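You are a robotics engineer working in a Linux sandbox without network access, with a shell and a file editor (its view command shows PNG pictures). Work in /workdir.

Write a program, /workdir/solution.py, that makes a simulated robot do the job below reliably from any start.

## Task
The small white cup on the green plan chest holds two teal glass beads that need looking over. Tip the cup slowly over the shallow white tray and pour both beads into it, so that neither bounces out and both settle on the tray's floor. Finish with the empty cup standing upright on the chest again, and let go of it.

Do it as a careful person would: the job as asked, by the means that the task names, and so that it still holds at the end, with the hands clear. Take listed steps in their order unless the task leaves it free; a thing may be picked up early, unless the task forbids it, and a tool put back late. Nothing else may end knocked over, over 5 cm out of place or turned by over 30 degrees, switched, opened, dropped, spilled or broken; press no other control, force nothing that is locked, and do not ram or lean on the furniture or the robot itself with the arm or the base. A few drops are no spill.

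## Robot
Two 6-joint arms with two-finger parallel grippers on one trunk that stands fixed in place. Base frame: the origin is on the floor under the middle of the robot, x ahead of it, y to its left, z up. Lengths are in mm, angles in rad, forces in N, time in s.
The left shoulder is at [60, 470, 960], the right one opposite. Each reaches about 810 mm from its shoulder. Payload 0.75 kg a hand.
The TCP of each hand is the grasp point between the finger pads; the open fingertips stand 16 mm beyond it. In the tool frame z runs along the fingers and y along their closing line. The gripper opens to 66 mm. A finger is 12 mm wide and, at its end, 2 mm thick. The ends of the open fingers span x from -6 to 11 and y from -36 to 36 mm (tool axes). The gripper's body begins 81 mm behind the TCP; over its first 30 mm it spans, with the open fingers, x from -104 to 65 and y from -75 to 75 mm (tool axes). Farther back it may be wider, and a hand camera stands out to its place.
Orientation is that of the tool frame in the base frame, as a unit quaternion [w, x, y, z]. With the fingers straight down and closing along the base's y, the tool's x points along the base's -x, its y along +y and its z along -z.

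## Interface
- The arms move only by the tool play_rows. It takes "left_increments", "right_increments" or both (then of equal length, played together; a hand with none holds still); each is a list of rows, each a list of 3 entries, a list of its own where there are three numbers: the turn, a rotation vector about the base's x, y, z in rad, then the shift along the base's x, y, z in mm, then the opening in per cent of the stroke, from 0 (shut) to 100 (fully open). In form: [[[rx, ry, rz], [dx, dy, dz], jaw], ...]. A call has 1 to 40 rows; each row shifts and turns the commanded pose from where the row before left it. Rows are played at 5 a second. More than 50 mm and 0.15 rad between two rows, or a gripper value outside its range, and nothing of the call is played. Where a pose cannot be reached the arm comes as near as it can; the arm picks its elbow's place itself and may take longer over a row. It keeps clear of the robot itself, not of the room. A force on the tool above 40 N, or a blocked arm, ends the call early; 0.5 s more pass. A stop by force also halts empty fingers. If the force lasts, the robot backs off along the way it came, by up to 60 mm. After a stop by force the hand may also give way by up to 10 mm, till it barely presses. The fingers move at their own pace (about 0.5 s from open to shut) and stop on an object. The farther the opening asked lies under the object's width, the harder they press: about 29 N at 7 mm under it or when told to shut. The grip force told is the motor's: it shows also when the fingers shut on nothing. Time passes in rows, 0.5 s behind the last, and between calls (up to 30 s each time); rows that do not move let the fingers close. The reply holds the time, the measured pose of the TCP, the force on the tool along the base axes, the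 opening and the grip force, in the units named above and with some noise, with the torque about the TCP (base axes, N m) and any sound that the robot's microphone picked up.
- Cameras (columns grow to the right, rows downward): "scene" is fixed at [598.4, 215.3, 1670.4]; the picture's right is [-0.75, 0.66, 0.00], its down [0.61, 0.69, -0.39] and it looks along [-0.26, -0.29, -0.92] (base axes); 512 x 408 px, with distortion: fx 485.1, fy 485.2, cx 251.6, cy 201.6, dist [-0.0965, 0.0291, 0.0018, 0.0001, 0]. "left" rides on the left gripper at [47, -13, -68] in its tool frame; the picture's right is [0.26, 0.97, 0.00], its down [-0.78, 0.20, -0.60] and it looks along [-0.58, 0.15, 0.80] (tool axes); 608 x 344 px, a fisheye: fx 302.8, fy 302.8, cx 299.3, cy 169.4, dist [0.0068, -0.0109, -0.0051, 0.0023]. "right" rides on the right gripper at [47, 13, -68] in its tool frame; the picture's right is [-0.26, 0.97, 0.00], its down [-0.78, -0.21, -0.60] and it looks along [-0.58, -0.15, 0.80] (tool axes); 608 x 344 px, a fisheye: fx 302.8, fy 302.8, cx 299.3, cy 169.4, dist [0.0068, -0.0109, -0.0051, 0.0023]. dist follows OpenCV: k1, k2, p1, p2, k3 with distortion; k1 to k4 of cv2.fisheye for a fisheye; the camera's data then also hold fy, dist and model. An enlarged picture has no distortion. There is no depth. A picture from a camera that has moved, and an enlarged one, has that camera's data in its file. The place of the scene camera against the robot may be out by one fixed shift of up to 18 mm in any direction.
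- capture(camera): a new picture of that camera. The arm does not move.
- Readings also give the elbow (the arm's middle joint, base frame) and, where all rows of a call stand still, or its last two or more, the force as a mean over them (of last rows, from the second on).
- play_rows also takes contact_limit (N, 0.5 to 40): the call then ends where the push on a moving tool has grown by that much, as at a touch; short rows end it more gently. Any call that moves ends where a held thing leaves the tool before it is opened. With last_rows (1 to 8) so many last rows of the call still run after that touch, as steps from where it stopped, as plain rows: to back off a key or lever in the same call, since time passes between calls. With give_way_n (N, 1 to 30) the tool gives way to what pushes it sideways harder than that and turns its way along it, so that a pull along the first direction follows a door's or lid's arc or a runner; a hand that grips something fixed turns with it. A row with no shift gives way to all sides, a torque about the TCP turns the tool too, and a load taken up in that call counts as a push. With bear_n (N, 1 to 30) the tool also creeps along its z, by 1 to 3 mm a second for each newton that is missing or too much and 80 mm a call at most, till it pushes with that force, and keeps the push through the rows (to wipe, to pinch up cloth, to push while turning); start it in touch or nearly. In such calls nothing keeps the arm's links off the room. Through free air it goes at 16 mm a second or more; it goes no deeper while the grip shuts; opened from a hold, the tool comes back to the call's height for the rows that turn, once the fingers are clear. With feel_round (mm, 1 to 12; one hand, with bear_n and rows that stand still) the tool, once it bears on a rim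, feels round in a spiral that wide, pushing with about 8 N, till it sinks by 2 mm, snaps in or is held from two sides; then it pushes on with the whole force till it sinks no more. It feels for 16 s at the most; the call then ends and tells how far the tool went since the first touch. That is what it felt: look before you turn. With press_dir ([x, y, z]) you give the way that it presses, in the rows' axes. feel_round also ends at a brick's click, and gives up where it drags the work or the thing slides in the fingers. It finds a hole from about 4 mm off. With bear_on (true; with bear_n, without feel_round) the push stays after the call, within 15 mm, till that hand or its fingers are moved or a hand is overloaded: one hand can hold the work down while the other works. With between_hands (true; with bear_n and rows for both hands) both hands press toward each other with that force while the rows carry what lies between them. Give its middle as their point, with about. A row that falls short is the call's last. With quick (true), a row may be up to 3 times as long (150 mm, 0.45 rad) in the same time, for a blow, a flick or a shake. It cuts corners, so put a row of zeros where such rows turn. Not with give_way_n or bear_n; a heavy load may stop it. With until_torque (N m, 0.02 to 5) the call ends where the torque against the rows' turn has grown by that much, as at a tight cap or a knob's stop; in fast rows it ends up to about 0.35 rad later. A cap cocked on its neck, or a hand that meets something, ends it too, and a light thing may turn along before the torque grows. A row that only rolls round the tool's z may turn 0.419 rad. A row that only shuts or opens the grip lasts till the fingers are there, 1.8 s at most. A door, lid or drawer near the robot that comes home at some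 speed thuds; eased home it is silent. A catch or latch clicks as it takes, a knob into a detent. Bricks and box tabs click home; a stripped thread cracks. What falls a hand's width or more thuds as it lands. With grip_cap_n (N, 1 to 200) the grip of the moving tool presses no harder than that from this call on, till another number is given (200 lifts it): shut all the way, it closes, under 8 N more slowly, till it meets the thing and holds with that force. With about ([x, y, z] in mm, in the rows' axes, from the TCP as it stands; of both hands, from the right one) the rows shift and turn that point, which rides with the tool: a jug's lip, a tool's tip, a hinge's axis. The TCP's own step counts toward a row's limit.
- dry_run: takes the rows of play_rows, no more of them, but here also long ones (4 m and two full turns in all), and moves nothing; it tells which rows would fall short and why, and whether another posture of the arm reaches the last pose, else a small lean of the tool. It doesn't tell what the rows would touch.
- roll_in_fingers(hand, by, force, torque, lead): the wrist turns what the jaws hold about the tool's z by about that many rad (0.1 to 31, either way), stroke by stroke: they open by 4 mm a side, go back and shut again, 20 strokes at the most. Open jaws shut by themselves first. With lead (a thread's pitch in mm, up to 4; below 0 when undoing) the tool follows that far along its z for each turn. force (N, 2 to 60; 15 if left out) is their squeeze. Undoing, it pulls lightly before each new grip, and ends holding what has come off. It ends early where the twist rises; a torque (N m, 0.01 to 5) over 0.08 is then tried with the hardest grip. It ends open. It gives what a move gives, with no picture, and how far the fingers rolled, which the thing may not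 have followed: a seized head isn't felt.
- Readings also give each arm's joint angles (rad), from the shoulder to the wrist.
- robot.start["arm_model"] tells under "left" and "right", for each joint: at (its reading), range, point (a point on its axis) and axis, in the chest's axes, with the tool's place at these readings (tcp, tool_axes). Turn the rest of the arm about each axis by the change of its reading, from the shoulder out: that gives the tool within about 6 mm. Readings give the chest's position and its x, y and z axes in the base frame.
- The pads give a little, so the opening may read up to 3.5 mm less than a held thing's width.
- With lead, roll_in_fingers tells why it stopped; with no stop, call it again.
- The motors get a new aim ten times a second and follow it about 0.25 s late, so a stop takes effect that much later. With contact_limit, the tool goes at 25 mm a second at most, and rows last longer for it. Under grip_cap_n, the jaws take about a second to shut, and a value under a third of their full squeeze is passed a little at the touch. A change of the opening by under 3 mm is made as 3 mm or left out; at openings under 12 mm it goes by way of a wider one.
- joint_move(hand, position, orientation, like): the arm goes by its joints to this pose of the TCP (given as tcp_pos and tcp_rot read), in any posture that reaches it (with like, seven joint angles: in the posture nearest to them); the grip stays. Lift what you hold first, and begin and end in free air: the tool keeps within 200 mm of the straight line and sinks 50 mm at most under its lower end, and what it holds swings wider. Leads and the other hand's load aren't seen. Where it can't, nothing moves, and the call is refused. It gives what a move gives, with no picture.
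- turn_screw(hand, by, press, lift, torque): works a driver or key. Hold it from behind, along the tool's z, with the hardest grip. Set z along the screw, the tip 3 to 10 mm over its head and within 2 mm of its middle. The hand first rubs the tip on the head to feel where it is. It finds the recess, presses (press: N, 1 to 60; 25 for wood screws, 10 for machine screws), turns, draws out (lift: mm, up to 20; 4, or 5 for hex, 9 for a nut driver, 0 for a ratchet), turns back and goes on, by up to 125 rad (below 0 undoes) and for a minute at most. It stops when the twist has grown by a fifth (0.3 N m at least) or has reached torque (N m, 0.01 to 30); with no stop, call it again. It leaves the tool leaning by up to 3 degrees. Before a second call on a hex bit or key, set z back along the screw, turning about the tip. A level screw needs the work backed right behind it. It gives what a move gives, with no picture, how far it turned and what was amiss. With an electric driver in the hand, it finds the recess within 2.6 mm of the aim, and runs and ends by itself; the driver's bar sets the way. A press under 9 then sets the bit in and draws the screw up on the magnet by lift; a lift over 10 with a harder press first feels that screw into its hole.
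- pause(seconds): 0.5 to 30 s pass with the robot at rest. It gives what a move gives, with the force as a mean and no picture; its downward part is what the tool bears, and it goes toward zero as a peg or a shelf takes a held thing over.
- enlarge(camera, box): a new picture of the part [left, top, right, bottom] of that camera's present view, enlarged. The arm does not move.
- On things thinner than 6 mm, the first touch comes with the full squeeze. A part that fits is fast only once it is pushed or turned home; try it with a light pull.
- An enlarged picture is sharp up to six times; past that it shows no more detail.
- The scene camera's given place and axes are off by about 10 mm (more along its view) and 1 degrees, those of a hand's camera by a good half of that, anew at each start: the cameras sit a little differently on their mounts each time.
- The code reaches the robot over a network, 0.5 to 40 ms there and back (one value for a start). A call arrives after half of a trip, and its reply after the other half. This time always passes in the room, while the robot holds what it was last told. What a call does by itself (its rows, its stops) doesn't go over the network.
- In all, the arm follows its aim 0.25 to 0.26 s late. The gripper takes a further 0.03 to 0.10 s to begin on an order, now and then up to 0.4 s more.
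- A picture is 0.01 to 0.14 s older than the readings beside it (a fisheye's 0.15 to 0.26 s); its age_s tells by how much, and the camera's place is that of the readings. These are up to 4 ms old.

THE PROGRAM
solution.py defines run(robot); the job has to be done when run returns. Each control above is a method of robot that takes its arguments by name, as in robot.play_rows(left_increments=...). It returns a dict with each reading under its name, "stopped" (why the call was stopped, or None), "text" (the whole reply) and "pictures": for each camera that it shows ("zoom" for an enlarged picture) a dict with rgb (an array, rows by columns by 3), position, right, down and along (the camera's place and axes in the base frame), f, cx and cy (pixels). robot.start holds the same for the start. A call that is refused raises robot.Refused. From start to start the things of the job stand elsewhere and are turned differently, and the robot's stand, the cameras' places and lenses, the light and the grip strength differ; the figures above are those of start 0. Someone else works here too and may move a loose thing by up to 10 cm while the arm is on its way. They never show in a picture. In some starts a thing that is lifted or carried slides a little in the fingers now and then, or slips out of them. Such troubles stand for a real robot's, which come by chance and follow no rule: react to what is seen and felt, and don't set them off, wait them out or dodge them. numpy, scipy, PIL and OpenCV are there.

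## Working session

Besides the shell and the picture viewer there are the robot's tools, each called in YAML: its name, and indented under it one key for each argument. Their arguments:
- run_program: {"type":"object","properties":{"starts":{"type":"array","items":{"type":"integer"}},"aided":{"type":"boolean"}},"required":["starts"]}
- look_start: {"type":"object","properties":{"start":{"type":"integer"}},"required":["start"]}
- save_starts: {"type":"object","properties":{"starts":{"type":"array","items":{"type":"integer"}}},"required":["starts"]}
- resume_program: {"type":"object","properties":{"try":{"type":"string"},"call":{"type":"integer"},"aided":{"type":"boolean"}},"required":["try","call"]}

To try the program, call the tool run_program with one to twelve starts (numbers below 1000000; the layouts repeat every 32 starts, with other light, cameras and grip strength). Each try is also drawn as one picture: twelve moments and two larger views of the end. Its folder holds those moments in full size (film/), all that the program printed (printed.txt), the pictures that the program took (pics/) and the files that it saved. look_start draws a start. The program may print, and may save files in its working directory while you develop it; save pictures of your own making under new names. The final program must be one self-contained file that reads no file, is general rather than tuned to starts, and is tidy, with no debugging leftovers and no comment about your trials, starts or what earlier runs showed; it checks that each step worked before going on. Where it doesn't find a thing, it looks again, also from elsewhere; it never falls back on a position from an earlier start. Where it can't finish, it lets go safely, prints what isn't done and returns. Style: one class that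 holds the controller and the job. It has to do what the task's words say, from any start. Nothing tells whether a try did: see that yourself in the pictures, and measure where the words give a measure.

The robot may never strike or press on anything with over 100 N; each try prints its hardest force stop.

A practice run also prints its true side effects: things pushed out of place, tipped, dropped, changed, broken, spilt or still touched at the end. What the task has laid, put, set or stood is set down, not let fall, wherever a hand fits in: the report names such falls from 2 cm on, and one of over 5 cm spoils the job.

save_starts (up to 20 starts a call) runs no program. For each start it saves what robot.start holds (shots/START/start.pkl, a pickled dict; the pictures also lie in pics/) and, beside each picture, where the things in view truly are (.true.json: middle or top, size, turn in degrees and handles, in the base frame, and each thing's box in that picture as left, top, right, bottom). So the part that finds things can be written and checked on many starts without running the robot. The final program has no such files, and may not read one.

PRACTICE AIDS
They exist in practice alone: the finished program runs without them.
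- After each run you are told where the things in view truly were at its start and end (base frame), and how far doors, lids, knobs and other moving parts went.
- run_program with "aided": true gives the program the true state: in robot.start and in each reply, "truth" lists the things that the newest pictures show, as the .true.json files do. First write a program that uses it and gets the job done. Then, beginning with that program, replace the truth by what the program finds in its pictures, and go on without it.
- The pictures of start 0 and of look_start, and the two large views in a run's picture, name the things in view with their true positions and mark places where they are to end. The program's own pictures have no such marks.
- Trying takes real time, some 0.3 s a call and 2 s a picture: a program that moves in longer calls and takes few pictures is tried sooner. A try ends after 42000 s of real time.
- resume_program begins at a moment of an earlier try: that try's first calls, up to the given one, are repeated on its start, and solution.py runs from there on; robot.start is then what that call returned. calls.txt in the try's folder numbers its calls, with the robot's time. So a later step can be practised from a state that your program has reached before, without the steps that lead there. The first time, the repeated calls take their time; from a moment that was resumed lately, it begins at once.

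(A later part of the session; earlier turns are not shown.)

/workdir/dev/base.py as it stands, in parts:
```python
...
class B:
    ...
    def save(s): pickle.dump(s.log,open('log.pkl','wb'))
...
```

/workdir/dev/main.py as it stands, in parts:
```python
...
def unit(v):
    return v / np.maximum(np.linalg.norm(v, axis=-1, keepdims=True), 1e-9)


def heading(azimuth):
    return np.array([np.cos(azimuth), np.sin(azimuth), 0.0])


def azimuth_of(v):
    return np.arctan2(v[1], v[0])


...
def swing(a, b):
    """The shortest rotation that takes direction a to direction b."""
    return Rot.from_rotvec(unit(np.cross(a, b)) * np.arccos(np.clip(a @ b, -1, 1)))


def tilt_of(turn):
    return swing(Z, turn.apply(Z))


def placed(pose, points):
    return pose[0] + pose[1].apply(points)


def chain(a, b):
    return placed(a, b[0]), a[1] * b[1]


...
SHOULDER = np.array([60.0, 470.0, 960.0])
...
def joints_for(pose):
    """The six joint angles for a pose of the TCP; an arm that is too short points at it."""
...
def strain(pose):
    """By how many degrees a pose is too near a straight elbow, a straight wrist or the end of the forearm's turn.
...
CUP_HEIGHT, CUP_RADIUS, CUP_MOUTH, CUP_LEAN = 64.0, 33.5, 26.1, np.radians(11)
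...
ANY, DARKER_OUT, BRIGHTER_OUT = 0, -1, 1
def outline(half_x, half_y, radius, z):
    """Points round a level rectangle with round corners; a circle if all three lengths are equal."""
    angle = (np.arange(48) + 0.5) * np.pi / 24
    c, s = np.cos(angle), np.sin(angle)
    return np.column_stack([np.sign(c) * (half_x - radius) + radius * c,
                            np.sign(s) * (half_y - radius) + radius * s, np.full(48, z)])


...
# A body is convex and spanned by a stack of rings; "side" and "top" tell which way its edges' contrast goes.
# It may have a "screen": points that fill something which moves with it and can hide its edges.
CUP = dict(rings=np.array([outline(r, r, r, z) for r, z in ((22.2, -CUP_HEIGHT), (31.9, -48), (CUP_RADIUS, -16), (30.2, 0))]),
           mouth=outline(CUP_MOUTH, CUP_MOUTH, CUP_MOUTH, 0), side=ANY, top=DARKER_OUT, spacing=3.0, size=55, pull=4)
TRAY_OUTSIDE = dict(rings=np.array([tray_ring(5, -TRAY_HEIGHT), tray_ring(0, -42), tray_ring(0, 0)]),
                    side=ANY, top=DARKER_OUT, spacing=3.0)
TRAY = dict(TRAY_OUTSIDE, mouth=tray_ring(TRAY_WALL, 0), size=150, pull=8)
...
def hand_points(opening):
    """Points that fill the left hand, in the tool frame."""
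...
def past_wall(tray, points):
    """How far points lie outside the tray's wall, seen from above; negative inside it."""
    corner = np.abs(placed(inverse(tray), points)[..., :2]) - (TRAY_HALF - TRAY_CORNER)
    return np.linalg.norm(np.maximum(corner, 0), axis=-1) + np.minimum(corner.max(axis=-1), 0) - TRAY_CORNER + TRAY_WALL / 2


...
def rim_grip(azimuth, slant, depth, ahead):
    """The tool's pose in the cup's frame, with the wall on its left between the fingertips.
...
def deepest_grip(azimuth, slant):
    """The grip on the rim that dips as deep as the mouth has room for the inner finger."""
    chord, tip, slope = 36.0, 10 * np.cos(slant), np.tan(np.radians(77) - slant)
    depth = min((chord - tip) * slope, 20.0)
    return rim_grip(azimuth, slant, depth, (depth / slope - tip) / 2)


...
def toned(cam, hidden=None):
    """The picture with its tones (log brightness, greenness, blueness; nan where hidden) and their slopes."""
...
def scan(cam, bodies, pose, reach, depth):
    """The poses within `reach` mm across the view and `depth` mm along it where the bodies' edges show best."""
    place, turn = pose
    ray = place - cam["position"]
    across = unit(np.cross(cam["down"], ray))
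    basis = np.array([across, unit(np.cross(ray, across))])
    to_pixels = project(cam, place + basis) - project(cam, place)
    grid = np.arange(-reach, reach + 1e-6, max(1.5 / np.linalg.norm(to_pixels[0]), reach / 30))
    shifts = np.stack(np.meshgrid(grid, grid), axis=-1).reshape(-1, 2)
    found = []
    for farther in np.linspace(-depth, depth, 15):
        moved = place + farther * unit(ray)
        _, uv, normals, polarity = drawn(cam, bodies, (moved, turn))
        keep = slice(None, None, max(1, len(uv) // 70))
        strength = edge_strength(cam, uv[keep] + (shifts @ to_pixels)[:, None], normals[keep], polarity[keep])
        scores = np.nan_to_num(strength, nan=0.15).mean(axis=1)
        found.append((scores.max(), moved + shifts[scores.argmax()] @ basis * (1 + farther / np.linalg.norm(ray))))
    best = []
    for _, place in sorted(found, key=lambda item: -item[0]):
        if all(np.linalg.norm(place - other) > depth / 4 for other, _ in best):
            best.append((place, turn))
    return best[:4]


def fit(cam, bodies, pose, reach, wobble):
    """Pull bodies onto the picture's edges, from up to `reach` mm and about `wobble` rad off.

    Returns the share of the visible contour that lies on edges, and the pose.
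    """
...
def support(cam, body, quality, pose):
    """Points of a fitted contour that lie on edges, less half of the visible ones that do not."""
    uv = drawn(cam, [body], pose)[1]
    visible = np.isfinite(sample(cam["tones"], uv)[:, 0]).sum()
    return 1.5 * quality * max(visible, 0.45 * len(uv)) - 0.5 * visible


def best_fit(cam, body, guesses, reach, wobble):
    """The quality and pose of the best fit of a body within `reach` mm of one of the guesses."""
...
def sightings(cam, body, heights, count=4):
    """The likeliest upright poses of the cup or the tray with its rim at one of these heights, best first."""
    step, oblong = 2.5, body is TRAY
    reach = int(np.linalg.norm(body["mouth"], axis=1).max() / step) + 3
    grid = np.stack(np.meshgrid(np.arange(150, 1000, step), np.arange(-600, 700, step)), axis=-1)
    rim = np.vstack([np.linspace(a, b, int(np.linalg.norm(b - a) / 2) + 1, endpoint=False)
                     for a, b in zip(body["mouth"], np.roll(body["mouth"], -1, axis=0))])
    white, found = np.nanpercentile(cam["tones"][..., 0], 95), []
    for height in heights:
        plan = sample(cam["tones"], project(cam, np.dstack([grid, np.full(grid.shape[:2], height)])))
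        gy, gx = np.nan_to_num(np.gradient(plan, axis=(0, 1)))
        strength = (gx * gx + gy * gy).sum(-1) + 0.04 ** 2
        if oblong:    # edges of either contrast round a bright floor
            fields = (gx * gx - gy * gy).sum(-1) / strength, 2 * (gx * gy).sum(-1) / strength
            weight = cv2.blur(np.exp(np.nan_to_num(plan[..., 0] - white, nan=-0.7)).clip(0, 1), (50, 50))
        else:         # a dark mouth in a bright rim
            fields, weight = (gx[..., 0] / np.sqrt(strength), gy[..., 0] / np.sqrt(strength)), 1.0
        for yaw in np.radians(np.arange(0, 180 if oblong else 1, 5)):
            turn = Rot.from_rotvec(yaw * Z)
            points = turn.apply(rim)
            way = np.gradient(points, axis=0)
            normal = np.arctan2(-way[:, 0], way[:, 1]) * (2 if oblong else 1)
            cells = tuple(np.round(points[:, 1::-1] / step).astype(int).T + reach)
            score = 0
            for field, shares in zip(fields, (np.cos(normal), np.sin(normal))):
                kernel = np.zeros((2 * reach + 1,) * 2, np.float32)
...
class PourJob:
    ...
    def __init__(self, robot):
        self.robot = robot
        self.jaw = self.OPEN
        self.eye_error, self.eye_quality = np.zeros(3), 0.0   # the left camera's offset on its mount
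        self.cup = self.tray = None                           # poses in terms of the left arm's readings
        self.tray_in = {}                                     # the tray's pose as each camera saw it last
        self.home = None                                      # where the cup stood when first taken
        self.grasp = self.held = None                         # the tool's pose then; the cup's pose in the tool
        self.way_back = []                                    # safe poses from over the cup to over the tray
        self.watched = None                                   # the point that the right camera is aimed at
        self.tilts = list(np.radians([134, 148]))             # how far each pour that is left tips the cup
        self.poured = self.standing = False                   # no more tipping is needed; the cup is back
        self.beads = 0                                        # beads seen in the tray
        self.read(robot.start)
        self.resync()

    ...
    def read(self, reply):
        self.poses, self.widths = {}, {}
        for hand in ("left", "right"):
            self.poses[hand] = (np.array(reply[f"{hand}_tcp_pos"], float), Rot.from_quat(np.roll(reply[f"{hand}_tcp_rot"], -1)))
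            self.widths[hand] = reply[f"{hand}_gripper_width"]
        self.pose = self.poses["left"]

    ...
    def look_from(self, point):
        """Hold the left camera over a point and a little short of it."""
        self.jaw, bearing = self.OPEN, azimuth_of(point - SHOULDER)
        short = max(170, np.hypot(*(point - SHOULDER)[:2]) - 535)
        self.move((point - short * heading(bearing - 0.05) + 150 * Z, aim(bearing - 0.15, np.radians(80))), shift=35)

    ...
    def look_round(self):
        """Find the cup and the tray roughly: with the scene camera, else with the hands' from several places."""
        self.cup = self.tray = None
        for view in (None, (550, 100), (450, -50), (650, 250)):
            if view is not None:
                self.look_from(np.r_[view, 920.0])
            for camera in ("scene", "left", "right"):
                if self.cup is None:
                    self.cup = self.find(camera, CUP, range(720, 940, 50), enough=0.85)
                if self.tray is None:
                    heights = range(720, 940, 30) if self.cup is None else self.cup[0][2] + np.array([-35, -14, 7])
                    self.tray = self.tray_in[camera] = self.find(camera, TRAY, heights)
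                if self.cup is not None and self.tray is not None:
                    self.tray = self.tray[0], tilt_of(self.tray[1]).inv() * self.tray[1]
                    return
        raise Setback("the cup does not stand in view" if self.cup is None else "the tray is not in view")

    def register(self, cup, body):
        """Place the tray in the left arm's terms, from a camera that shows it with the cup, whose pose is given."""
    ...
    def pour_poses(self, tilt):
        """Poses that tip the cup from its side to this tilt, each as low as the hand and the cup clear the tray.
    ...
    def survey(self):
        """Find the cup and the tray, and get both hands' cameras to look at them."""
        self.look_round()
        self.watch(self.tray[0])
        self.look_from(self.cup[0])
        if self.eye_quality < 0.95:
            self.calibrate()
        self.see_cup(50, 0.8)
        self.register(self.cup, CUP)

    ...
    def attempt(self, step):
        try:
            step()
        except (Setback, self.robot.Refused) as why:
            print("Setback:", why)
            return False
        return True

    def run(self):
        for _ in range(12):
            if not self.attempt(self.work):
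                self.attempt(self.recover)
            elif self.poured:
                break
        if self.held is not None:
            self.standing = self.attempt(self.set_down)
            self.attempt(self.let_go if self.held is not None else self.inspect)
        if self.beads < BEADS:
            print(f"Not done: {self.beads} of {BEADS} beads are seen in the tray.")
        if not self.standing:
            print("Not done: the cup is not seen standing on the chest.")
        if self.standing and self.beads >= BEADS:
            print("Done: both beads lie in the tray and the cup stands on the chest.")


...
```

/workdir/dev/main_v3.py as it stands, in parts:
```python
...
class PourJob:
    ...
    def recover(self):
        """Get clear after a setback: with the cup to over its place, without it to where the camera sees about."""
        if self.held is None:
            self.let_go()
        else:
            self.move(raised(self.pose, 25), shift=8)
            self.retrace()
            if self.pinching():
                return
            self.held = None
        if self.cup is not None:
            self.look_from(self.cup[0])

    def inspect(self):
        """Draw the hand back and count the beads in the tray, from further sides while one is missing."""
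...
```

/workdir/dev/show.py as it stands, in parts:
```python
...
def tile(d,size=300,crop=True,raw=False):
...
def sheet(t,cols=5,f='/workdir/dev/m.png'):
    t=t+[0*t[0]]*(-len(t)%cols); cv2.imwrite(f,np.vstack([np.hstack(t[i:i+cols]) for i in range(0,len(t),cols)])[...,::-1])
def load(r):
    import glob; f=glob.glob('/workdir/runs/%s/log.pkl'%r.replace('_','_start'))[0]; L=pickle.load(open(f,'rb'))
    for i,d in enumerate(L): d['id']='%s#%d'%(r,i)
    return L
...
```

View /workdir/dev/m.png

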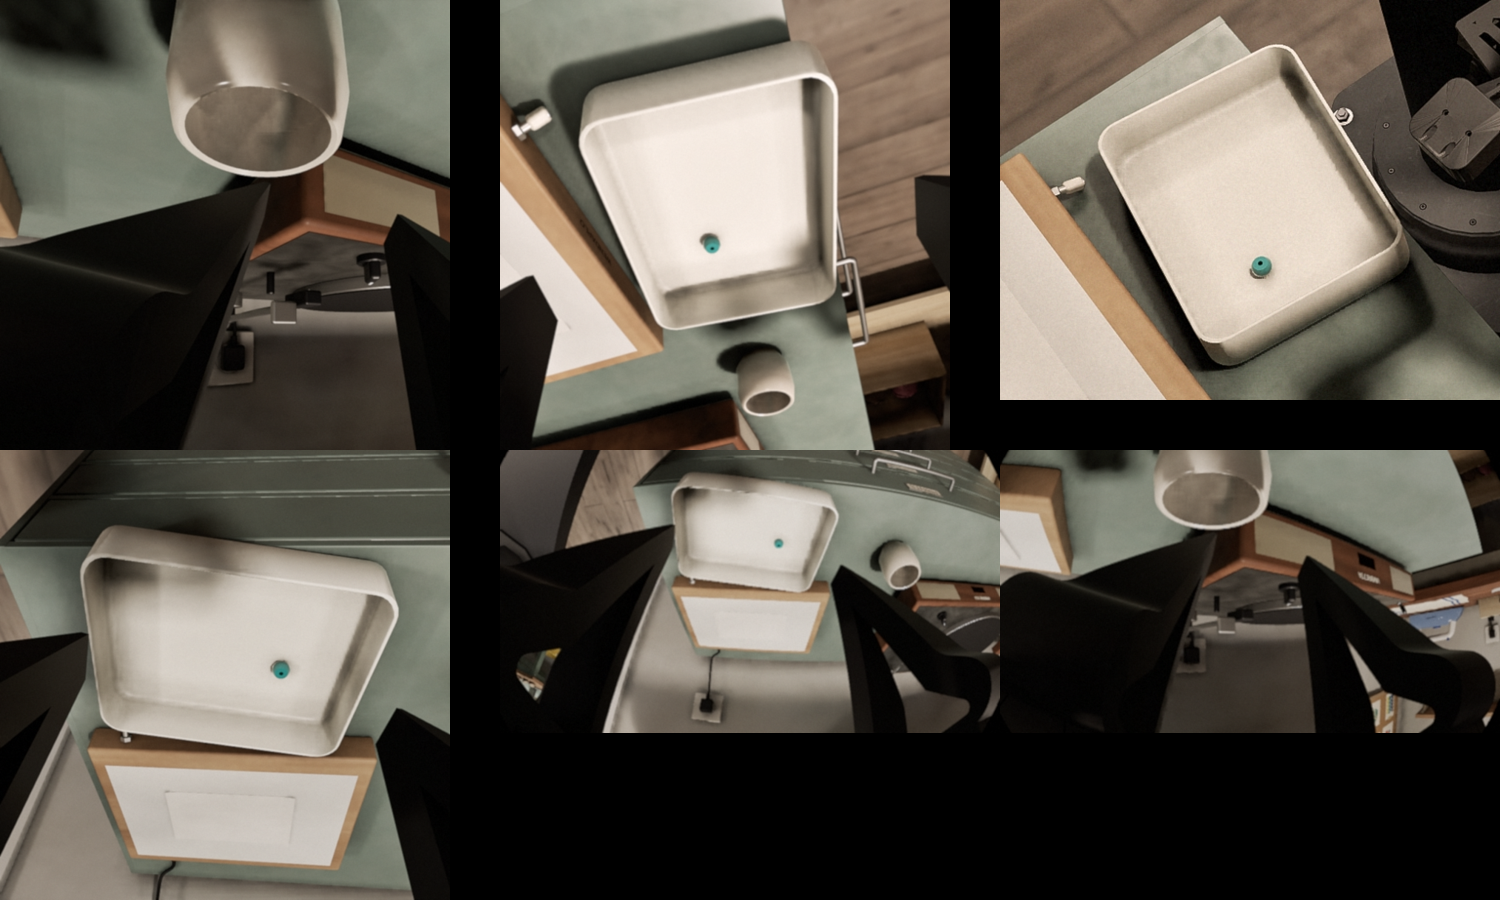

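```bash
cd /workdir && python - <<'E'
from PIL import Image
d='runs/028_start315/pics/'
fs=[d+f for f in ['036_zoom.png','043_zoom.png','048_zoom.png','064_zoom.png']]+['runs/028_start315/film/04_66s.png','runs/028_start315/film/05_85s.png']
W=Image.new('RGB',(1500,900))
for k,f in enumerate(fs):
    im=Image.open(f); im.thumbnail((500,450)); W.paste(im,(500*(k%3),450*(k//3)))
W.save('dev/m.png')
E
sed -n 25,50p runs/028_start315/calls.txt | tr '\n' ';'; cat dev/t_pour.py | head -40; cat dev/mock.py | head -60
```

```text
25 35.2 s play_rows;26 35.3 s capture;27 35.3 s enlarge;28 40.6 s play_rows;29 40.6 s capture;30 40.6 s enlarge;31 48.6 s play_rows;32 54.5 s play_rows;33 55.4 s play_rows;34 55.5 s capture;35 55.5 s enlarge;36 59.1 s capture;37 59.2 s enlarge;38 59.9 s capture;39 60.0 s enlarge;40 61.8 s enlarge;41 66.4 s play_rows;42 74.9 s play_rows;43 78.3 s play_rows;44 80.0 s play_rows;45 85.3 s play_rows;46 86.5 s play_rows;47 91.6 s play_rows;48 96.2 s play_rows;49 96.2 s capture;50 96.2 s enlarge;import sys,glob,time,json; exec(open('/workdir/dev/show.py').read().split("if __name__")[0])
C=[]
for f in sorted(glob.glob('/workdir/runs/01[36]_start*/log.pkl')):
    n=f.split('/')[-2].replace('start',''); L=load(n)
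    c=[d for d in L if d['tag'].startswith('check_hold') and 'set_down' in d['tag']]
    if c and '146' not in n: C.append((n,c[0]['held'],c[0]['tray']))
def short(tray,points,margin,ramp):
    drop=np.clip(ramp*(np.abs(past_wall(tray,points))-margin),0,TRAY_HEIGHT-TRAY_WALL)
    v=(tray[0][2]-drop+margin-points[:,2]); return v.max(),v.argmax()
def plan(held,tray,inset,dip,margin,ramp,tilt):
    bearing=azimuth_of(tray[0]-SHOULDER)
    walls=[(tray[1].apply(sign*axis),half) for axis,half in zip((X,Y),TRAY_HALF) for sign in (-1,1)]
    inward,half=max(walls,key=lambda w:w[0]@heading(bearing+0.15)); place=tray[0]+(inset-half)*inward-10*np.cross(Z,inward)
    axis=held[1].apply(Z); last=-azimuth_of(axis)%(2*np.pi)
    dip=np.arccos(-axis[2])+np.pi/2-np.radians(134) if dip is None else np.arccos(-axis[2])+np.pi/2-np.radians(dip)
    az=min(azimuth_of(inward)+np.radians(np.arange(0,36,2)),key=lambda a:strain((place+70*Z,aim(a,dip))))
    pts=np.vstack([hand_points(6),placed(held,CUP['rings'].reshape(-1,3))])
    roll=min(np.linspace(1.2,last,80),key=lambda r:abs(np.degrees(np.arccos((aim(az,dip,r)*held[1]).apply(Z)[2]))-tilt))
    pose=(place,aim(az,dip,roll)); h,i=short(tray,placed(pose,pts),margin,ramp); pose=raised(pose,h)
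    m=placed(chain(pose,held),CUP['mouth']); lip=m[m[:,2].argmin()]
    return lip[2]-tray[0][2]+47,-past_wall(tray,lip),np.degrees(az-azimuth_of(inward)),*pts[i]
for inset,dip,margin,ramp in [(68,130,12,3),(58,134,12,3),(58,122,12,3),(50,134,12,3),(50,122,12,3),(50,122,12,8),(50,122,10,8),(46,122,10,8),(46,128,10,8),(46,134,10,8),(42,122,10,8),(42,134,10,8)]:
    o=[np.array([plan(h,t,inset,dip,margin,ramp,tilt) for n,h,t in C]) for tilt in (105,120)]
    print(inset,dip,margin,ramp,*['| lip %.0f max %.0f in %.0f az %.0f max %.0f'%(a[:,0].mean(),a[:,0].max(),a[:,1].mean(),a[:,2].mean(),a[:,2].max())+' %s'%np.median(a[:,3:],0).round() for a in o])
import sys,pickle,json,runpy,os,numpy as np
from scipy.spatial.transform import Rotation as Rot
sys.path.insert(0,'/workdir/dev'); import base
class M:
    class Refused(Exception): pass
    def __init__(s,n):
        s.start=pickle.load(open(f'/workdir/shots/{n}/start.pkl','rb')); s.start['truth']=json.load(open(f'/workdir/shots/{n}/pics/000_scene.true.json'))['things']
        s.p=np.array(s.start['left_tcp_pos']); s.R=base.qrot(s.start['left_tcp_rot']); s.qs=[]
    def rep(s):
        r=dict(s.start); q=base.ik(s.p,s.R); s.qs.append(q); r.update({'left_tcp_pos':s.p.tolist(),'left_tcp_rot':base.wq(s.R),'left_joint angles':q.round(3).tolist()}); return r
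    def play_rows(s,left_increments=None,**k):
        for w,d,j in left_increments or []: s.p=s.p+d; s.R=Rot.from_rotvec(w)*s.R; s.rep()
        return s.rep()
    def joint_move(s,hand,position,orientation,like=None):
        if hand=='left': s.p=np.array(position); s.R=base.qrot(orientation)
        return s.rep()
    def capture(s,camera): return s.rep()
    def enlarge(s,camera,box): r=s.rep(); r['pictures']=dict(zoom=r['pictures'][camera]); return r
    def pause(s,**k): return s.rep()
os.chdir('/tmp')
for n in sys.argv[1:]:
    m=M(int(n)); runpy.run_path('/workdir/solution.py')['run'](m); q=np.degrees(m.qs); print(n,'min',q.min(0),'max',q.max(0))
```

View /workdir/dev/m.png

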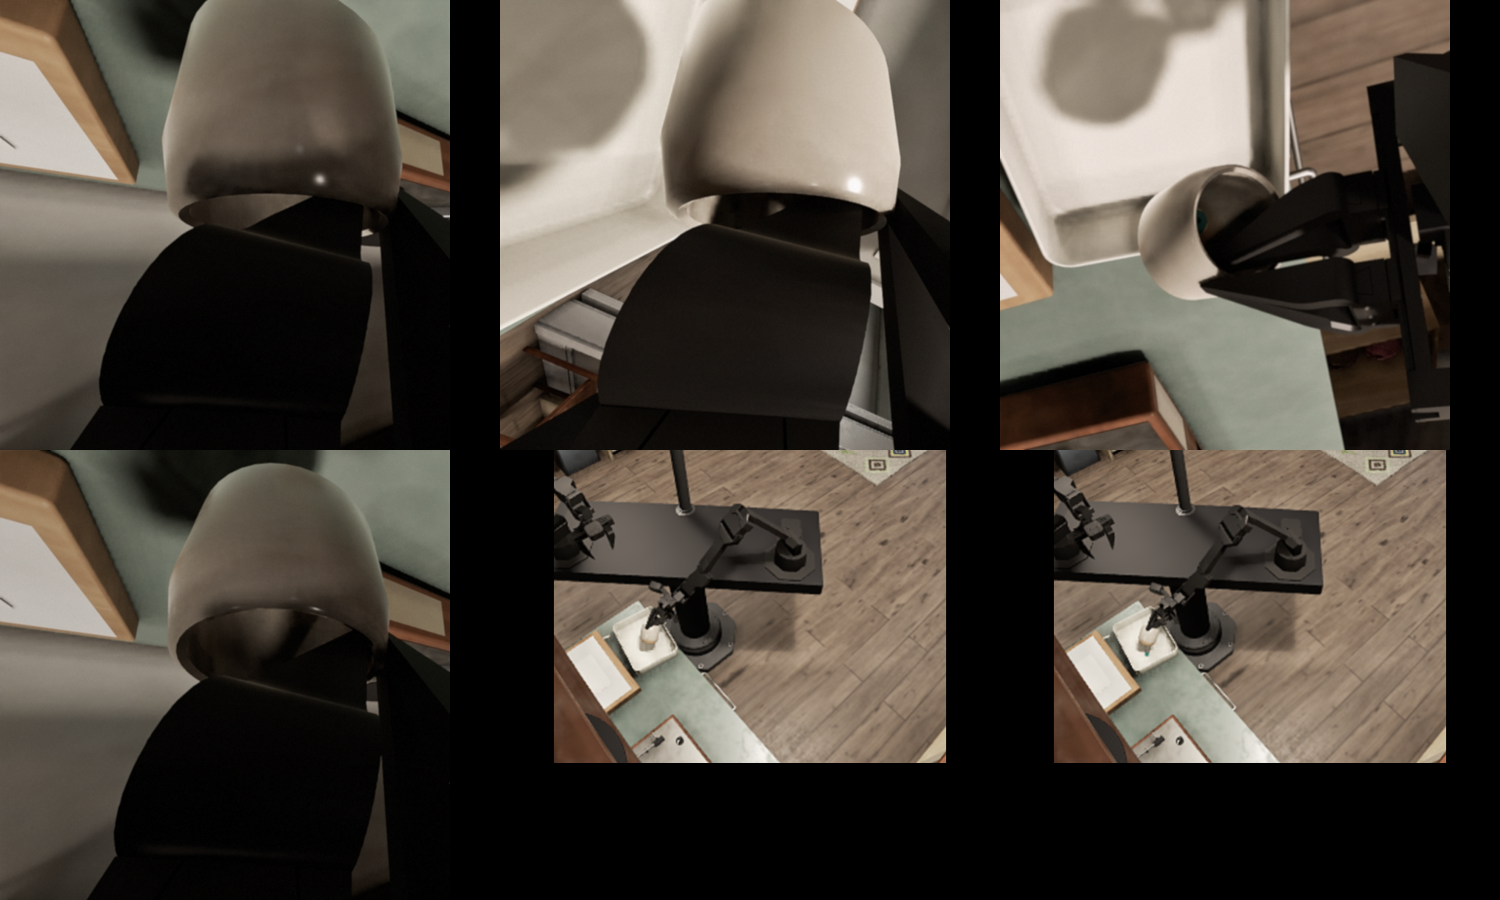

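```bash
cd /workdir && head -20 dev/show.py; python - <<'E'
import pickle,numpy as np
s=pickle.load(open('shots/400/start.pkl','rb'))
for j in s['arm_model']['left']['joints'] if isinstance(s['arm_model']['left'],dict) and 'joints' in s['arm_model']['left'] else [s['arm_model']['left']]: print(j)
E
cat > dev/t_lie.py <<'E'
import sys; sys.path.insert(0,'/workdir/dev')
from main import *
np.set_printoptions(precision=0,suppress=True,linewidth=170)
pts=hand_points(36)
FLIP=(np.zeros(3),Rot.from_rotvec(np.pi*Z))
def strain2(p):
    q=np.degrees(joints_for(p)); return max(50-q[2],0)+2*max(15-q[4],0)+2*max(abs(q[3])-160,0)+2*max(abs(q[5])-115,0)+2*max(q[4]-100,0)
home=np.array([629,106,840.])
for pos in ([670,253],[640,100],[690,150],[600,140]):
  b=azimuth_of(np.r_[pos,0]-SHOULDER); out=[]
  for rel in range(-180,180,15):
    a=heading(b+np.pi+np.radians(rel)); turn=swing(Z,unit(a+0.05*Z)); cup=(np.r_[pos,809]+32*turn.apply(Z),turn)
    best=(1e9,)
    for slant in range(-55,56,10):
      for flip in (0,1):
        def grip(az):
            if slant>=0: g=deepest_grip(az,np.radians(slant))
            else: g=rim_grip(az,np.radians(slant),12,0)
            return (placed(g,[7.4*flip,0,0]),g[1]*FLIP[1]) if flip else g
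        up=min(strain2(chain((home,Rot.identity()),grip(az))) for az in np.radians(np.arange(0,360,15)))
        if up>10: continue
        for az in np.radians(np.arange(0,360,15)):
            p=chain(cup,grip(az)); c=strain2(p)+2*max(776+6-placed(p,pts)[:,2].min(),0)+up
            if c<best[0]: best=(c,slant,flip,np.degrees(joints_for(p))[2:])
    out.append('%d:%.0f(%d,%d)'%(rel,*best[:3]))
  print(pos,*out)
E
python dev/t_lie.py
```

```text
import sys,pickle; exec(open('/workdir/dev/main.py').read())
np.set_printoptions(precision=1,suppress=True,linewidth=160)
def tile(d,size=300,crop=True,raw=False):
    c=d['raw'] if raw else d['c']; rgb=(255*(c['rgb']/255.)**.75).astype(np.uint8); H,W=rgb.shape[:2]
    if 'mask' in c: rgb[c['mask'],2]+=np.minimum(255-rgb[c['mask'],2],50)
    uv=drawn(c,[CUP if d['body']=='cup' else TRAY],d['fit'])[1] if 'fit' in d else np.zeros((0,2))
    w=uv[(uv[:,0]>0)&(uv[:,0]<W)&(uv[:,1]>0)&(uv[:,1]<H)]
    if len(w)<5 or not crop: w=np.array([[W*.1,H*.1],[W*.9,H*.9]])
    m=(w.max(0)+w.min(0))/2; z=size/2/((w.max(0)-w.min(0)).max()/2*1.25)
    M=np.array([[z,0,size/2-z*m[0]],[0,z,size/2-z*m[1]]]); im=cv2.warpAffine(rgb,M,(size,size),flags=cv2.INTER_CUBIC)
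    for u in uv[::1 if d.get('body')=='cup' else 3]:
        q=M@np.r_[u,1]
        if abs(q).max()<5000: cv2.circle(im,(int(round(q[0])),int(round(q[1]))),1,(255,0,0),-1)
    cv2.putText(im,'%s %s'%(d.get('id',''),'%.2f'%d['q'] if 'q' in d else d.get('n','')),(3,14),0,.5,(255,255,0),1); return im
def sheet(t,cols=5,f='/workdir/dev/m.png'):
    t=t+[0*t[0]]*(-len(t)%cols); cv2.imwrite(f,np.vstack([np.hstack(t[i:i+cols]) for i in range(0,len(t),cols)])[...,::-1])
def load(r):
    import glob; f=glob.glob('/workdir/runs/%s/log.pkl'%r.replace('_','_start'))[0]; L=pickle.load(open(f,'rb'))
    for i,d in enumerate(L): d['id']='%s#%d'%(r,i)
    return L
{'at': [0.8683, 0.07767, 0.0, 1.4008, 0.0, 1.67447, 0.86673], 'range': [[-3.05433, 3.05433], [-1.81514, 1.22173], [0.0, 0.0], [0.03491, 3.10669], [-3.05433, 3.05433], [-1.8326, 2.19911], [-3.05433, 3.05433]], 'point': [[60.0, 470.0, -48.0], [60.0, 470.0, 0.0], [60.0, 470.0, 0.0], [113.4, 406.9, 294.5], [242.1, 254.9, 312.9], [306.4, 178.9, 322.1], [305.7, 179.8, 217.4]], 'axis': [[0.0, 0.0, -1.0], [0.7632, 0.6462, 0.0], [0.0, 0.0, 0.0], [0.7632, 0.6462, 0.0], [-0.6434, 0.76, -0.0922], [0.7632, 0.6462, 0.0], [0.0072, -0.0086, 0.9999]], 'slides': [False, False, False, False, False, False, False], 'tcp': [305.1, 180.7, 122.4], 'tool_axes': [[-1.0, 0.0008, 0.0064], [0.0008, 1.0, 0.0086], [-0.0064, 0.0086, -0.9999]]}
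[670, 253] -180:82(55,0) -165:75(-55,1) -150:55(-55,1) -135:38(-55,1) -120:38(-55,1) -105:0(-55,1) -90:0(-55,1) -75:0(-55,0) -60:0(-55,0) -45:0(-55,0) -30:0(-55,0) -15:0(-55,0) 0:0(-55,0) 15:0(-55,0) 30:0(-55,0) 45:0(-55,0) 60:0(-55,0) 75:0(-55,1) 90:0(-55,1) 105:14(55,0) 120:38(-55,1) 135:38(55,0) 150:53(55,0) 165:73(55,0)
[640, 100] -180:82(55,0) -165:75(-55,1) -150:54(-55,1) -135:38(-55,1) -120:38(-55,1) -105:31(-55,1) -90:0(-55,1) -75:0(-55,1) -60:0(-55,0) -45:0(-55,0) -30:0(-55,0) -15:0(-55,0) 0:0(-55,0) 15:0(-55,0) 30:0(-55,0) 45:0(-55,0) 60:0(-55,0) 75:0(-55,1) 90:4(55,0) 105:38(-55,1) 120:38(-55,1) 135:38(55,0) 150:52(55,0) 165:72(55,0)
[690, 150] -180:82(55,0) -165:74(-55,1) -150:53(-55,1) -135:38(-55,1) -120:38(-55,1) -105:38(-55,0) -90:0(-55,1) -75:0(-55,1) -60:0(-55,0) -45:0(-55,0) -30:0(-55,0) -15:0(-55,0) 0:0(-45,0) 15:0(-55,0) 30:0(-55,0) 45:0(-55,0) 60:0(-55,0) 75:0(55,0) 90:17(55,0) 105:38(-55,1) 120:38(-55,1) 135:38(55,0) 150:51(55,0) 165:72(55,0)
[600, 140] -180:82(55,0) -165:75(-55,1) -150:56(-55,1) -135:38(-55,1) -120:33(-55,1) -105:0(-55,1) -90:0(-55,1) -75:0(-55,1) -60:0(-55,0) -45:0(-55,0) -30:0(-55,0) -15:0(-55,0) 0:0(-55,0) 15:0(-55,0) 30:0(-55,0) 45:0(-55,0) 60:0(-55,0) 75:0(-55,1) 90:0(-55,1) 105:2(55,0) 120:38(-55,1) 135:38(55,0) 150:53(55,0) 165:73(55,0)
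```

```bash
cd /workdir && cat > dev/t_lie.py <<'E'
import sys; sys.path.insert(0,'/workdir/dev')
from main import *
np.set_printoptions(precision=0,suppress=True,linewidth=170)
pts=hand_points(36)
def strain2(p):
    q=np.degrees(joints_for(p)); return max(50-q[2],0)+2*max(12-q[4],0)+2*max(abs(q[3])-165,0)+2*max(abs(q[5])-165,0)+2*max(q[4]-100,0)
for pos in ([670,253],[640,100]):
  b=azimuth_of(np.r_[pos,0]-SHOULDER); print(pos)
  for rel in range(-120,121,15):
    a=heading(b+np.pi+np.radians(rel)); turn=swing(Z,unit(a+0.05*Z)); cup=(np.r_[pos,809]+32*turn.apply(Z),turn)
    best=(1e9,)
    for slant in range(30,59,4):
        for az in np.radians(np.arange(0,360,10)):
            p=chain(cup,deepest_grip(az,np.radians(slant))); c=strain2(p)+2*max(776+8-placed(p,pts)[:,2].min(),0)+0.1*abs(slant-40)
            if c<best[0]: best=(c,slant,np.degrees(np.arcsin(-p[1].apply(Z)[2])),np.degrees(joints_for(p))[2:])
    print(rel,'cost %.0f slant %d dip %.0f'%best[:3],best[3])
E
python dev/t_lie.py
cat > dev/t_tilt.py <<'E'
import glob; exec(open('/workdir/dev/show.py').read())
J=PourJob.__new__(PourJob); J.widths={'left':6}
C=[]
for f in sorted(glob.glob('/workdir/runs/02[45]_start*/log.pkl')):
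    n=f.split('/')[-2].replace('start',''); L=load(n)
    c=[d for d in L if d['tag'].startswith('check_hold') and 'set_down' in d['tag']]
    if c: C.append((n,c[-1]['held'],c[-1]['tray']))
for tilt in (134,140,146,152,158):
    o=[]
    for n,J.held,J.tray in C:
        P=J.pour_poses(np.radians(tilt)); m=placed(chain(P[-1],J.held),CUP['mouth']); m2=placed(chain(P[15],J.held),CUP['mouth'])
        o.append([max(strain(p) for p in P),m2[:,2].min()-J.tray[0][2]+47,m[:,2].min()-J.tray[0][2]+47,-past_wall(J.tray,m[m[:,2].argmin()]),*np.degrees(joints_for(P[-1]))[2:]])
    o=np.array(o); print(tilt,len(o),'mean',o.mean(0),'max',o.max(0),'min',o.min(0))
E
python dev/t_tilt.py
```

```text
[670, 253]
-120 cost 53 slant 58 dip 59 [ 12.  30. 100.  33.]
-105 cost 45 slant 58 dip 60 [12. 29. 97. 49.]
-90 cost 28 slant 58 dip 54 [48. 38. 62. 41.]
-75 cost 11 slant 58 dip 60 [46. 31. 67. 67.]
-60 cost 0 slant 42 dip 46 [55. 49. 63. 68.]
-45 cost 0 slant 42 dip 46 [68. 54. 51. 77.]
-30 cost 0 slant 42 dip 45 [77. 60. 40. 87.]
-15 cost 0 slant 42 dip 46 [86. 63. 20. 93.]
0 cost 0 slant 42 dip 42 [ 87.  76.  17. 103.]
15 cost 0 slant 42 dip 46 [  83.  -51.   13. -126.]
30 cost 0 slant 42 dip 45 [  77.  -57.   24. -104.]
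45 cost 0 slant 42 dip 46 [  61.  -51.   45. -103.]
60 cost 0 slant 42 dip 42 [ 56. -54.  48. -81.]
75 cost 1 slant 46 dip 39 [ 52. -57.  51. -59.]
90 cost 1 slant 46 dip 24 [ 52. -78.  57. -18.]
105 cost 7 slant 58 dip 26 [ 44. -72.  59. -16.]
120 cost 39 slant 46 dip 42 [ 12. -47.  99. -53.]
[640, 100]
-120 cost 52 slant 58 dip 60 [ 12.  28. 102.  36.]
-105 cost 41 slant 58 dip 61 [12. 28. 99. 51.]
-90 cost 39 slant 46 dip 50 [ 12.  39. 100.  66.]
-75 cost 29 slant 58 dip 53 [49. 36. 49. 54.]
-60 cost 16 slant 58 dip 60 [44. 27. 57. 84.]
-45 cost 3 slant 58 dip 61 [ 51.  24.  52. 102.]
-30 cost 0 slant 42 dip 46 [66. 51. 37. 92.]
-15 cost 0 slant 42 dip 45 [ 71.  50.  26. 109.]
0 cost 0 slant 42 dip 46 [ 73.   9.  13. 160.]
15 cost 0 slant 42 dip 45 [  70.  -28.   16. -148.]
30 cost 0 slant 42 dip 46 [  57.  -44.   35. -124.]
45 cost 0 slant 42 dip 43 [  53.  -48.   37. -100.]
60 cost 1 slant 46 dip 35 [ 60. -67.  29. -55.]
75 cost 1 slant 46 dip 25 [ 54. -82.  41. -24.]
90 cost 5 slant 58 dip 27 [ 47. -73.  43. -24.]
105 cost 38 slant 42 dip 43 [ 12. -47.  96. -71.]
120 cost 39 slant 46 dip 40 [ 12. -49.  98. -51.]Traceback (most recent call last):
  File "/workdir/dev/t_tilt.py", line 1, in <module>
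    import glob; exec(open('/workdir/dev/show.py').read())
                 ~~~~^^^^^^^^^^^^^^^^^^^^^^^^^^^^^^^^^^^^^
  File "<string>", line 26, in <module>
  File "<string>", line 16, in sheet
IndexError: list index out of range
```

```bash
cd /workdir && cp dev/main.py dev/main_v5.py && sed -i "s/exec(open('\/workdir\/dev\/show.py').read())/exec(open('\/workdir\/dev\/show.py').read().split('if __name__')[0])/" dev/t_tilt.py && python dev/t_tilt.py; sed -n 300,314p dev/main.py; cat runs/028_start345/pics/076_left.json; cat runs/028_start345/pics/077_zoom.json
```

```text
134 11 mean [   0.   124.7  175.6   61.7   97.8 -157.1   68.   -37.6] max [   0.   168.5  197.4   70.3  102.4 -153.7   76.4  -30.6] min [   0.    82.   109.8   53.    88.7 -159.1   46.   -45.5]
140 11 mean [   0.   124.6  191.3   62.1   95.7 -157.7   73.6  -37.8] max [   0.   168.5  212.2   70.4  100.2 -156.1   81.7  -31.7] min [   0.    82.   130.9   53.9   87.8 -159.3   52.4  -45.1]
146 11 mean [   0.   124.5  208.4   62.2   93.  -158.4   78.6  -38.5] max [   0.   168.5  222.4   71.    97.3 -157.2   86.5  -31.5] min [   0.    82.   171.9   54.    87.3 -159.4   56.   -46.7]
152 11 mean [   0.   124.3  220.6   62.2   89.5 -159.1   83.6  -39.4] max [   0.   168.5  231.2   70.6   94.8 -157.3   91.6  -32.8] min [   0.    82.   190.1   53.9   81.7 -160.    61.8  -48.4]
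158 11 mean [   0.   124.1  224.3   61.4   84.5 -159.    88.9  -41.2] max [   0.   168.5  237.4   69.9   90.6 -156.8   96.7  -34.1] min [   0.    82.   204.6   53.7   74.8 -160.    67.5  -50. ]
    normals = unit(further - uv)[:, ::-1] * [1, -1]
    normals *= np.sign(((uv - inner) * normals).sum(-1, keepdims=True))
    return points, uv, normals, rows[:, 9]


def scan(cam, bodies, pose, reach, depth):
    """The poses within `reach` mm across the view and `depth` mm along it where the bodies' edges show best."""
    place, turn = pose
    ray = place - cam["position"]
    across = unit(np.cross(cam["down"], ray))
    basis = np.array([across, unit(np.cross(ray, across))])
    to_pixels = project(cam, place + basis) - project(cam, place)
    grid = np.arange(-reach, reach + 1e-6, max(1.5 / np.linalg.norm(to_pixels[0]), reach / 30))
    shifts = np.stack(np.meshgrid(grid, grid), axis=-1).reshape(-1, 2)
    found = []
{"position": [368.7, 243.0, 1132.6], "right": [0.5137, 0.8568, -0.0465], "down": [0.6055, -0.3236, 0.7271], "along": [0.6078, -0.4016, -0.685], "f": 302.8, "cx": 299.3, "cy": 169.4, "fy": 302.8, "dist": [0.0068, -0.0109, -0.0051, 0.0023], "model": "fisheye", "age_s": 0.185}{"position": [368.7, 243.0, 1132.6], "right": [0.5137, 0.8568, -0.0465], "down": [0.6055, -0.3236, 0.7271], "along": [0.6078, -0.4016, -0.685], "f": 2268.1, "cx": -344.2, "cy": 38.3, "age_s": 0.188}
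```

```bash
cd /workdir && python - <<'E'
s=open('dev/main.py').read()
def rep(a,b,n=1):
    global s
    assert s.count(a)==n,(a,s.count(a)); s=s.replace(a,b)
rep('''           mouth=outline(CUP_MOUTH, CUP_MOUTH, CUP_MOUTH, 0), side=ANY, top=DARKER_OUT, spacing=3.0, size=55, pull=4)
''','''           mouth=outline(CUP_MOUTH, CUP_MOUTH, CUP_MOUTH, 0), side=ANY, top=DARKER_OUT, spacing=3.0, size=55, pull=4)
FALLEN_CUP = dict(CUP, top=ANY, tilt=np.radians(87), size=65)
''')
rep('''# It may have a "screen": points that fill something which moves with it and can hide its edges.
''','''# It may have a "screen": points that fill something which moves with it and can hide its edges,
# and a "tilt" at which it rests.
''')
rep('''    """The likeliest upright poses of the cup or the tray with its rim at one of these heights, best first."""
    step, oblong = 2.5, body is TRAY
    reach = int(np.linalg.norm(body["mouth"], axis=1).max() / step) + 3
''','''    """The likeliest places of a body with its rim at one of these heights, best first; for each a list of poses."""
    step, oblong, fallen = 2.5, body is TRAY, body is FALLEN_CUP
    ring = outline(39, 39, 39, 0) if fallen else body["mouth"]
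    reach = int(np.linalg.norm(ring, axis=1).max() / step) + 3
''')
rep('''                     for a, b in zip(body["mouth"], np.roll(body["mouth"], -1, axis=0))])
    white''','''                     for a, b in zip(ring, np.roll(ring, -1, axis=0))])
    white''')
rep('''        else:         # a dark mouth in a bright rim
            fields, weight = (gx[..., 0] / np.sqrt(strength), gy[..., 0] / np.sqrt(strength)), 1.0
''','''        else:         # a dark mouth in a bright rim, or a pale patch on the green chest
            fields, weight = [slope[..., 1 if fallen else 0] / np.sqrt(strength) for slope in (gx, gy)], 1.0
''')
rep('''            best.append((place, turn))
    return best


def tinted''','''            best.append((place, turn))
    if fallen:
        turns = [Rot.from_euler("ZYZ", [a, body["tilt"], -a]) for a in np.arange(12) * np.pi / 6]
        return [[(place + turn.apply(30 * Z), turn) for turn in turns] for place, _ in best]
    return [[pose] for pose in best]


def tinted''')
open('dev/main.py','w').write(s)
E
cat > dev/t_fall.py <<'E'
import glob,json,time; exec(open('/workdir/dev/show.py').read().split('if __name__')[0])
from PIL import Image
def cam_of(f):
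    c={k:(np.array(v) if isinstance(v,list) else v) for k,v in json.load(open(f[:-4]+'.json')).items()}; c['rgb']=np.array(Image.open(f).convert('RGB')); return c
T=[]
fs=[f for f in sorted(glob.glob('/workdir/runs/028_start345/pics/[0-9][0-9][0-9]_*.png')) if 'zoom' not in f and '054'<f.split('/')[-1]<'135' and 'scene' not in f]
for f in fs:
    cam=toned(cam_of(f)); t=time.time(); S=sightings(cam,FALLEN_CUP,[810])
    mids=[np.mean([g[0] for g in G],0) for G in S]
    print(f[-13:],[m[:2].round() for m in mids])
    k=int(np.argmin([np.linalg.norm(m[:2]-[670,253]) for m in mids]))
    fits=[best_fit(cam,FALLEN_CUP,[g],15,0.2) for g in S[k]]
    print('   ',k,*['%.0f:%.2f/%.0f'%(np.degrees(azimuth_of(p[1].apply(Z))),q,support(cam,FALLEN_CUP,q,p)) for q,p in fits],'%.1fs'%(time.time()-t))
    q,p=max(fits,key=lambda f:support(cam,FALLEN_CUP,*f)); T.append(tile(dict(c=cam,body='cup',fit=p,q=q,id=f[-13:-4]),240))
sheet(T)
E
python dev/t_fall.py
```

```text
/055_left.png [array([935., 550.]), array([788., 188.]), array([ 682., -592.]), array([ 955., -118.])]
    1 -5:0.54/29 54:0.54/29 54:0.57/32 85:0.54/28 112:0.49/34 162:0.41/16 179:0.46/26 -151:0.50/35 -122:0.40/14 -94:0.68/47 -64:0.50/23 -29:0.48/20 2.0s
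062_right.png [array([840.,  32.]), array([915.,  45.]), array([762., 100.]), array([812., 145.])]
    2 1:0.72/53 31:0.74/49 50:0.70/50 110:0.80/65 111:0.78/62 137:0.74/84 177:0.58/47 -153:0.61/53 -119:0.67/65 -68:0.61/57 -64:0.71/79 -41:0.72/53 2.1s
/076_left.png [array([948., 538.]), array([590., 530.]), array([ 758., -210.]), array([750., 165.])]
    3 -11:0.53/28 51:0.62/40 80:0.53/41 85:0.49/34 103:0.41/17 171:0.41/17 174:0.37/8 -162:0.43/20 -125:0.43/20 -99:0.60/36 -42:0.47/18 -33:0.51/24 2.1s
082_right.png [array([720., 315.]), array([835.,  35.]), array([912.,  48.]), array([740., 410.])]
    0 9:0.78/62 45:0.86/73 45:0.88/75 98:0.63/41 129:0.77/60 144:0.77/92 -163:0.49/34 -129:0.59/53 -137:0.58/47 -83:0.48/30 -49:0.64/65 -34:0.72/53 1.9s
/094_left.png [array([680., 118.]), array([758., 230.]), array([ 708., -175.]), array([ 588., -370.])]
    1 17:0.53/28 36:0.58/34 51:0.61/38 102:0.47/18 115:0.51/38 151:0.48/30 178:0.43/20 -151:0.42/18 -131:0.50/35 -78:0.43/14 -63:0.49/22 -18:0.47/18 2.0s
100_right.png [array([840.,  32.]), array([910.,  48.]), array([718., 310.]), array([768., 100.])]
    2 19:0.71/52 45:0.90/68 46:0.89/77 54:0.84/54 117:0.70/50 143:0.73/83 -164:0.54/42 -130:0.61/59 -130:0.64/64 -107:0.51/38 -48:0.71/78 -39:0.71/52 1.8s
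/113_left.png [array([880., 270.]), array([832., 212.]), array([888., 668.]), array([ 953., -452.])]
    1 7:0.60/36 15:0.55/30 50:0.60/36 87:0.48/30 114:0.47/29 151:0.44/23 175:0.43/20 -152:0.48/30 -127:0.39/11 -92:0.48/20 -63:0.52/26 -20:0.49/22 2.0s
119_right.png [array([842.,  30.]), array([765.,  95.]), array([912.,  50.]), array([870.,  82.])]
    1 6:0.72/53 33:0.78/62 48:0.71/46 110:0.79/63 131:0.75/88 131:0.76/89 155:0.62/60 -151:0.60/56 -123:0.52/40 -69:0.62/60 -62:0.70/49 -42:0.83/68 1.9s
```

View /workdir/dev/m.png

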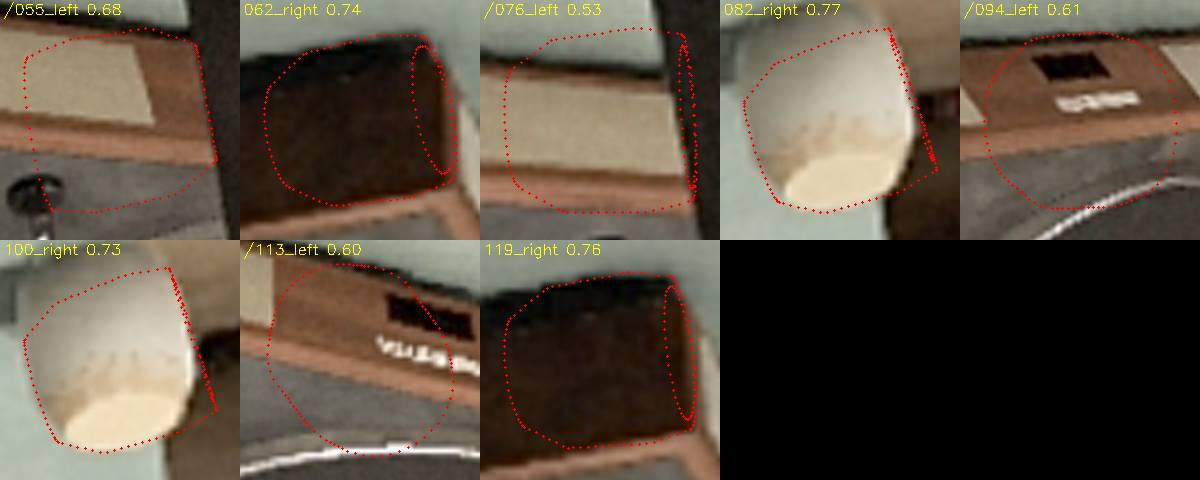

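```bash
cd /workdir && cp dev/main.py dev/fallen_draft.py && cp dev/main_v5.py dev/main.py && for f in $(grep -l "left the tool" runs/0{18,19,20,21,23,25}_*/out.txt); do echo "== $f"; python - "$f" <<'E'
import sys,re
L=open(sys.argv[1]).read().split('\n')
for i,l in enumerate(L):
    if 'STOP' in l and 'left the tool' in l:
        mv=[x for x in L[:i] if x.startswith('  mv')][-1].split()[2]
        nxt=[x for x in L[i:] if 'truth' in x and 'glaz' in x]
        print('   after',mv[:28],'->',re.search(r"'glaz', (\[.*?\]), (\d+)",nxt[0]).groups() if nxt else 'no truth; last: '+L[-2][:70])
E
done
```

```text
== runs/018_start163/out.txt
   after lift<pick_up -> ('[686.0, 134.0, 808.0]', '0')
== runs/019_start200/out.txt
   after lift<pick_up<pick_up -> ('[672.0, 144.0, 808.0]', '0')
   after pick_up<pick_up -> ('[686.0, 149.0, 808.0]', '0')
   after lift<pick_up<pick_up -> ('[665.0, 115.0, 808.0]', '0')
   after lift<pick_up<pick_up -> ('[678.0, 135.0, 808.0]', '0')
   after lift<pick_up<pick_up -> ('[658.0, 130.0, 808.0]', '0')
== runs/019_start202/out.txt
   after retrace<pour -> ('[687.0, 58.0, 808.0]', '0')
== runs/020_start200/out.txt
   after lift<pick_up<pick_up -> ('[543.0, 55.0, 812.0]', '0')
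== runs/020_start202/out.txt
   after pick_up<pick_up -> ('[634.0, 104.0, 808.0]', '0')
== runs/021_start163/out.txt
   after lift<pick_up<cycle -> ('[684.0, 121.0, 808.0]', '0')
   after pick_up<cycle -> ('[669.0, 113.0, 808.0]', '0')
   after lift<pick_up<cycle -> ('[687.0, 125.0, 808.0]', '0')
   after lift<pick_up<cycle -> ('[722.0, 157.0, 806.0]', '87')
== runs/021_start202/out.txt
   after lift<pick_up<cycle -> ('[675.0, 130.0, 808.0]', '0')
   after lift<pick_up<cycle -> ('[693.0, 134.0, 808.0]', '0')
   after lift<pick_up<cycle -> ('[706.0, 129.0, 808.0]', '0')
   after lift<pick_up<cycle -> ('[692.0, 123.0, 808.0]', '0')
== runs/023_start249/out.txt
   after lift<pick_up<cycle -> no truth; last: Setback: the arm cannot go that way
== runs/025_start202/out.txt
   after lift<pick_up -> ('[665.0, 150.0, 808.0]', '0')
== runs/025_start215/out.txt
   after lift<pick_up -> ('[653.0, 139.0, 808.0]', '0')
```

```bash
cd /workdir && python - <<'E'
s=open('dev/main.py').read()
def rep(a,b,n=1):
    global s
    assert s.count(a)==n,(a,s.count(a)); s=s.replace(a,b)
rep("np.radians([134, 148]))             #","np.radians([139, 152]))             #")
rep('''        self.beads = 0                                        # beads seen in the tray
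''','''        self.beads = 0                                        # beads seen in the tray
        self.misses = 0                                       # searches in a row that missed the cup or the tray
''')
rep('''                    self.tray = self.tray[0], tilt_of(self.tray[1]).inv() * self.tray[1]
                    return
        raise''','''                    self.tray = self.tray[0], tilt_of(self.tray[1]).inv() * self.tray[1]
                    self.misses = 0
                    return
        self.misses += 1
        raise''')
rep('''        self.look_from(self.cup[0])
        for camera in ("right", "scene", "left"):
''','''        if self.cup is not None:
            self.look_from(self.cup[0])
        for camera in ("right", "scene", "left"):
''')
rep('''            elif self.poured:
                break
        if self.held is not None:
            self.standing = self.attempt(self.set_down)
            self.attempt(self.let_go if self.held is not None else self.inspect)
''','''            elif self.poured:
                break
            if self.misses == 3:
                break
        if self.held is not None:
            self.standing = self.attempt(self.set_down)
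            self.attempt(self.let_go if self.held is not None else self.inspect)
        elif self.cup is None and self.tray is not None:
            self.attempt(self.inspect)
''')
s=s.replace("if self.misses == 3:","if self.misses == 2:")
open('dev/main.py','w').write(s)
E
cp dev/main.py solution.py && diff dev/main_v5.py solution.py; python -c "import ast;ast.parse(open('/workdir/solution.py').read())"
```

```text
468c468
<         self.tilts = list(np.radians([134, 148]))             # how far each pour that is left tips the cup
---
>         self.tilts = list(np.radians([139, 152]))             # how far each pour that is left tips the cup
470a471
>         self.misses = 0                                       # searches in a row that missed the cup or the tray
633a635
>                     self.misses = 0
634a637
>         self.misses += 1
880c883,884
<         self.look_from(self.cup[0])
---
>         if self.cup is not None:
>             self.look_from(self.cup[0])
914a919,920
>             if self.misses == 2:
>                 break
917a924,925
>         elif self.cup is None and self.tray is not None:
>             self.attempt(self.inspect)
```

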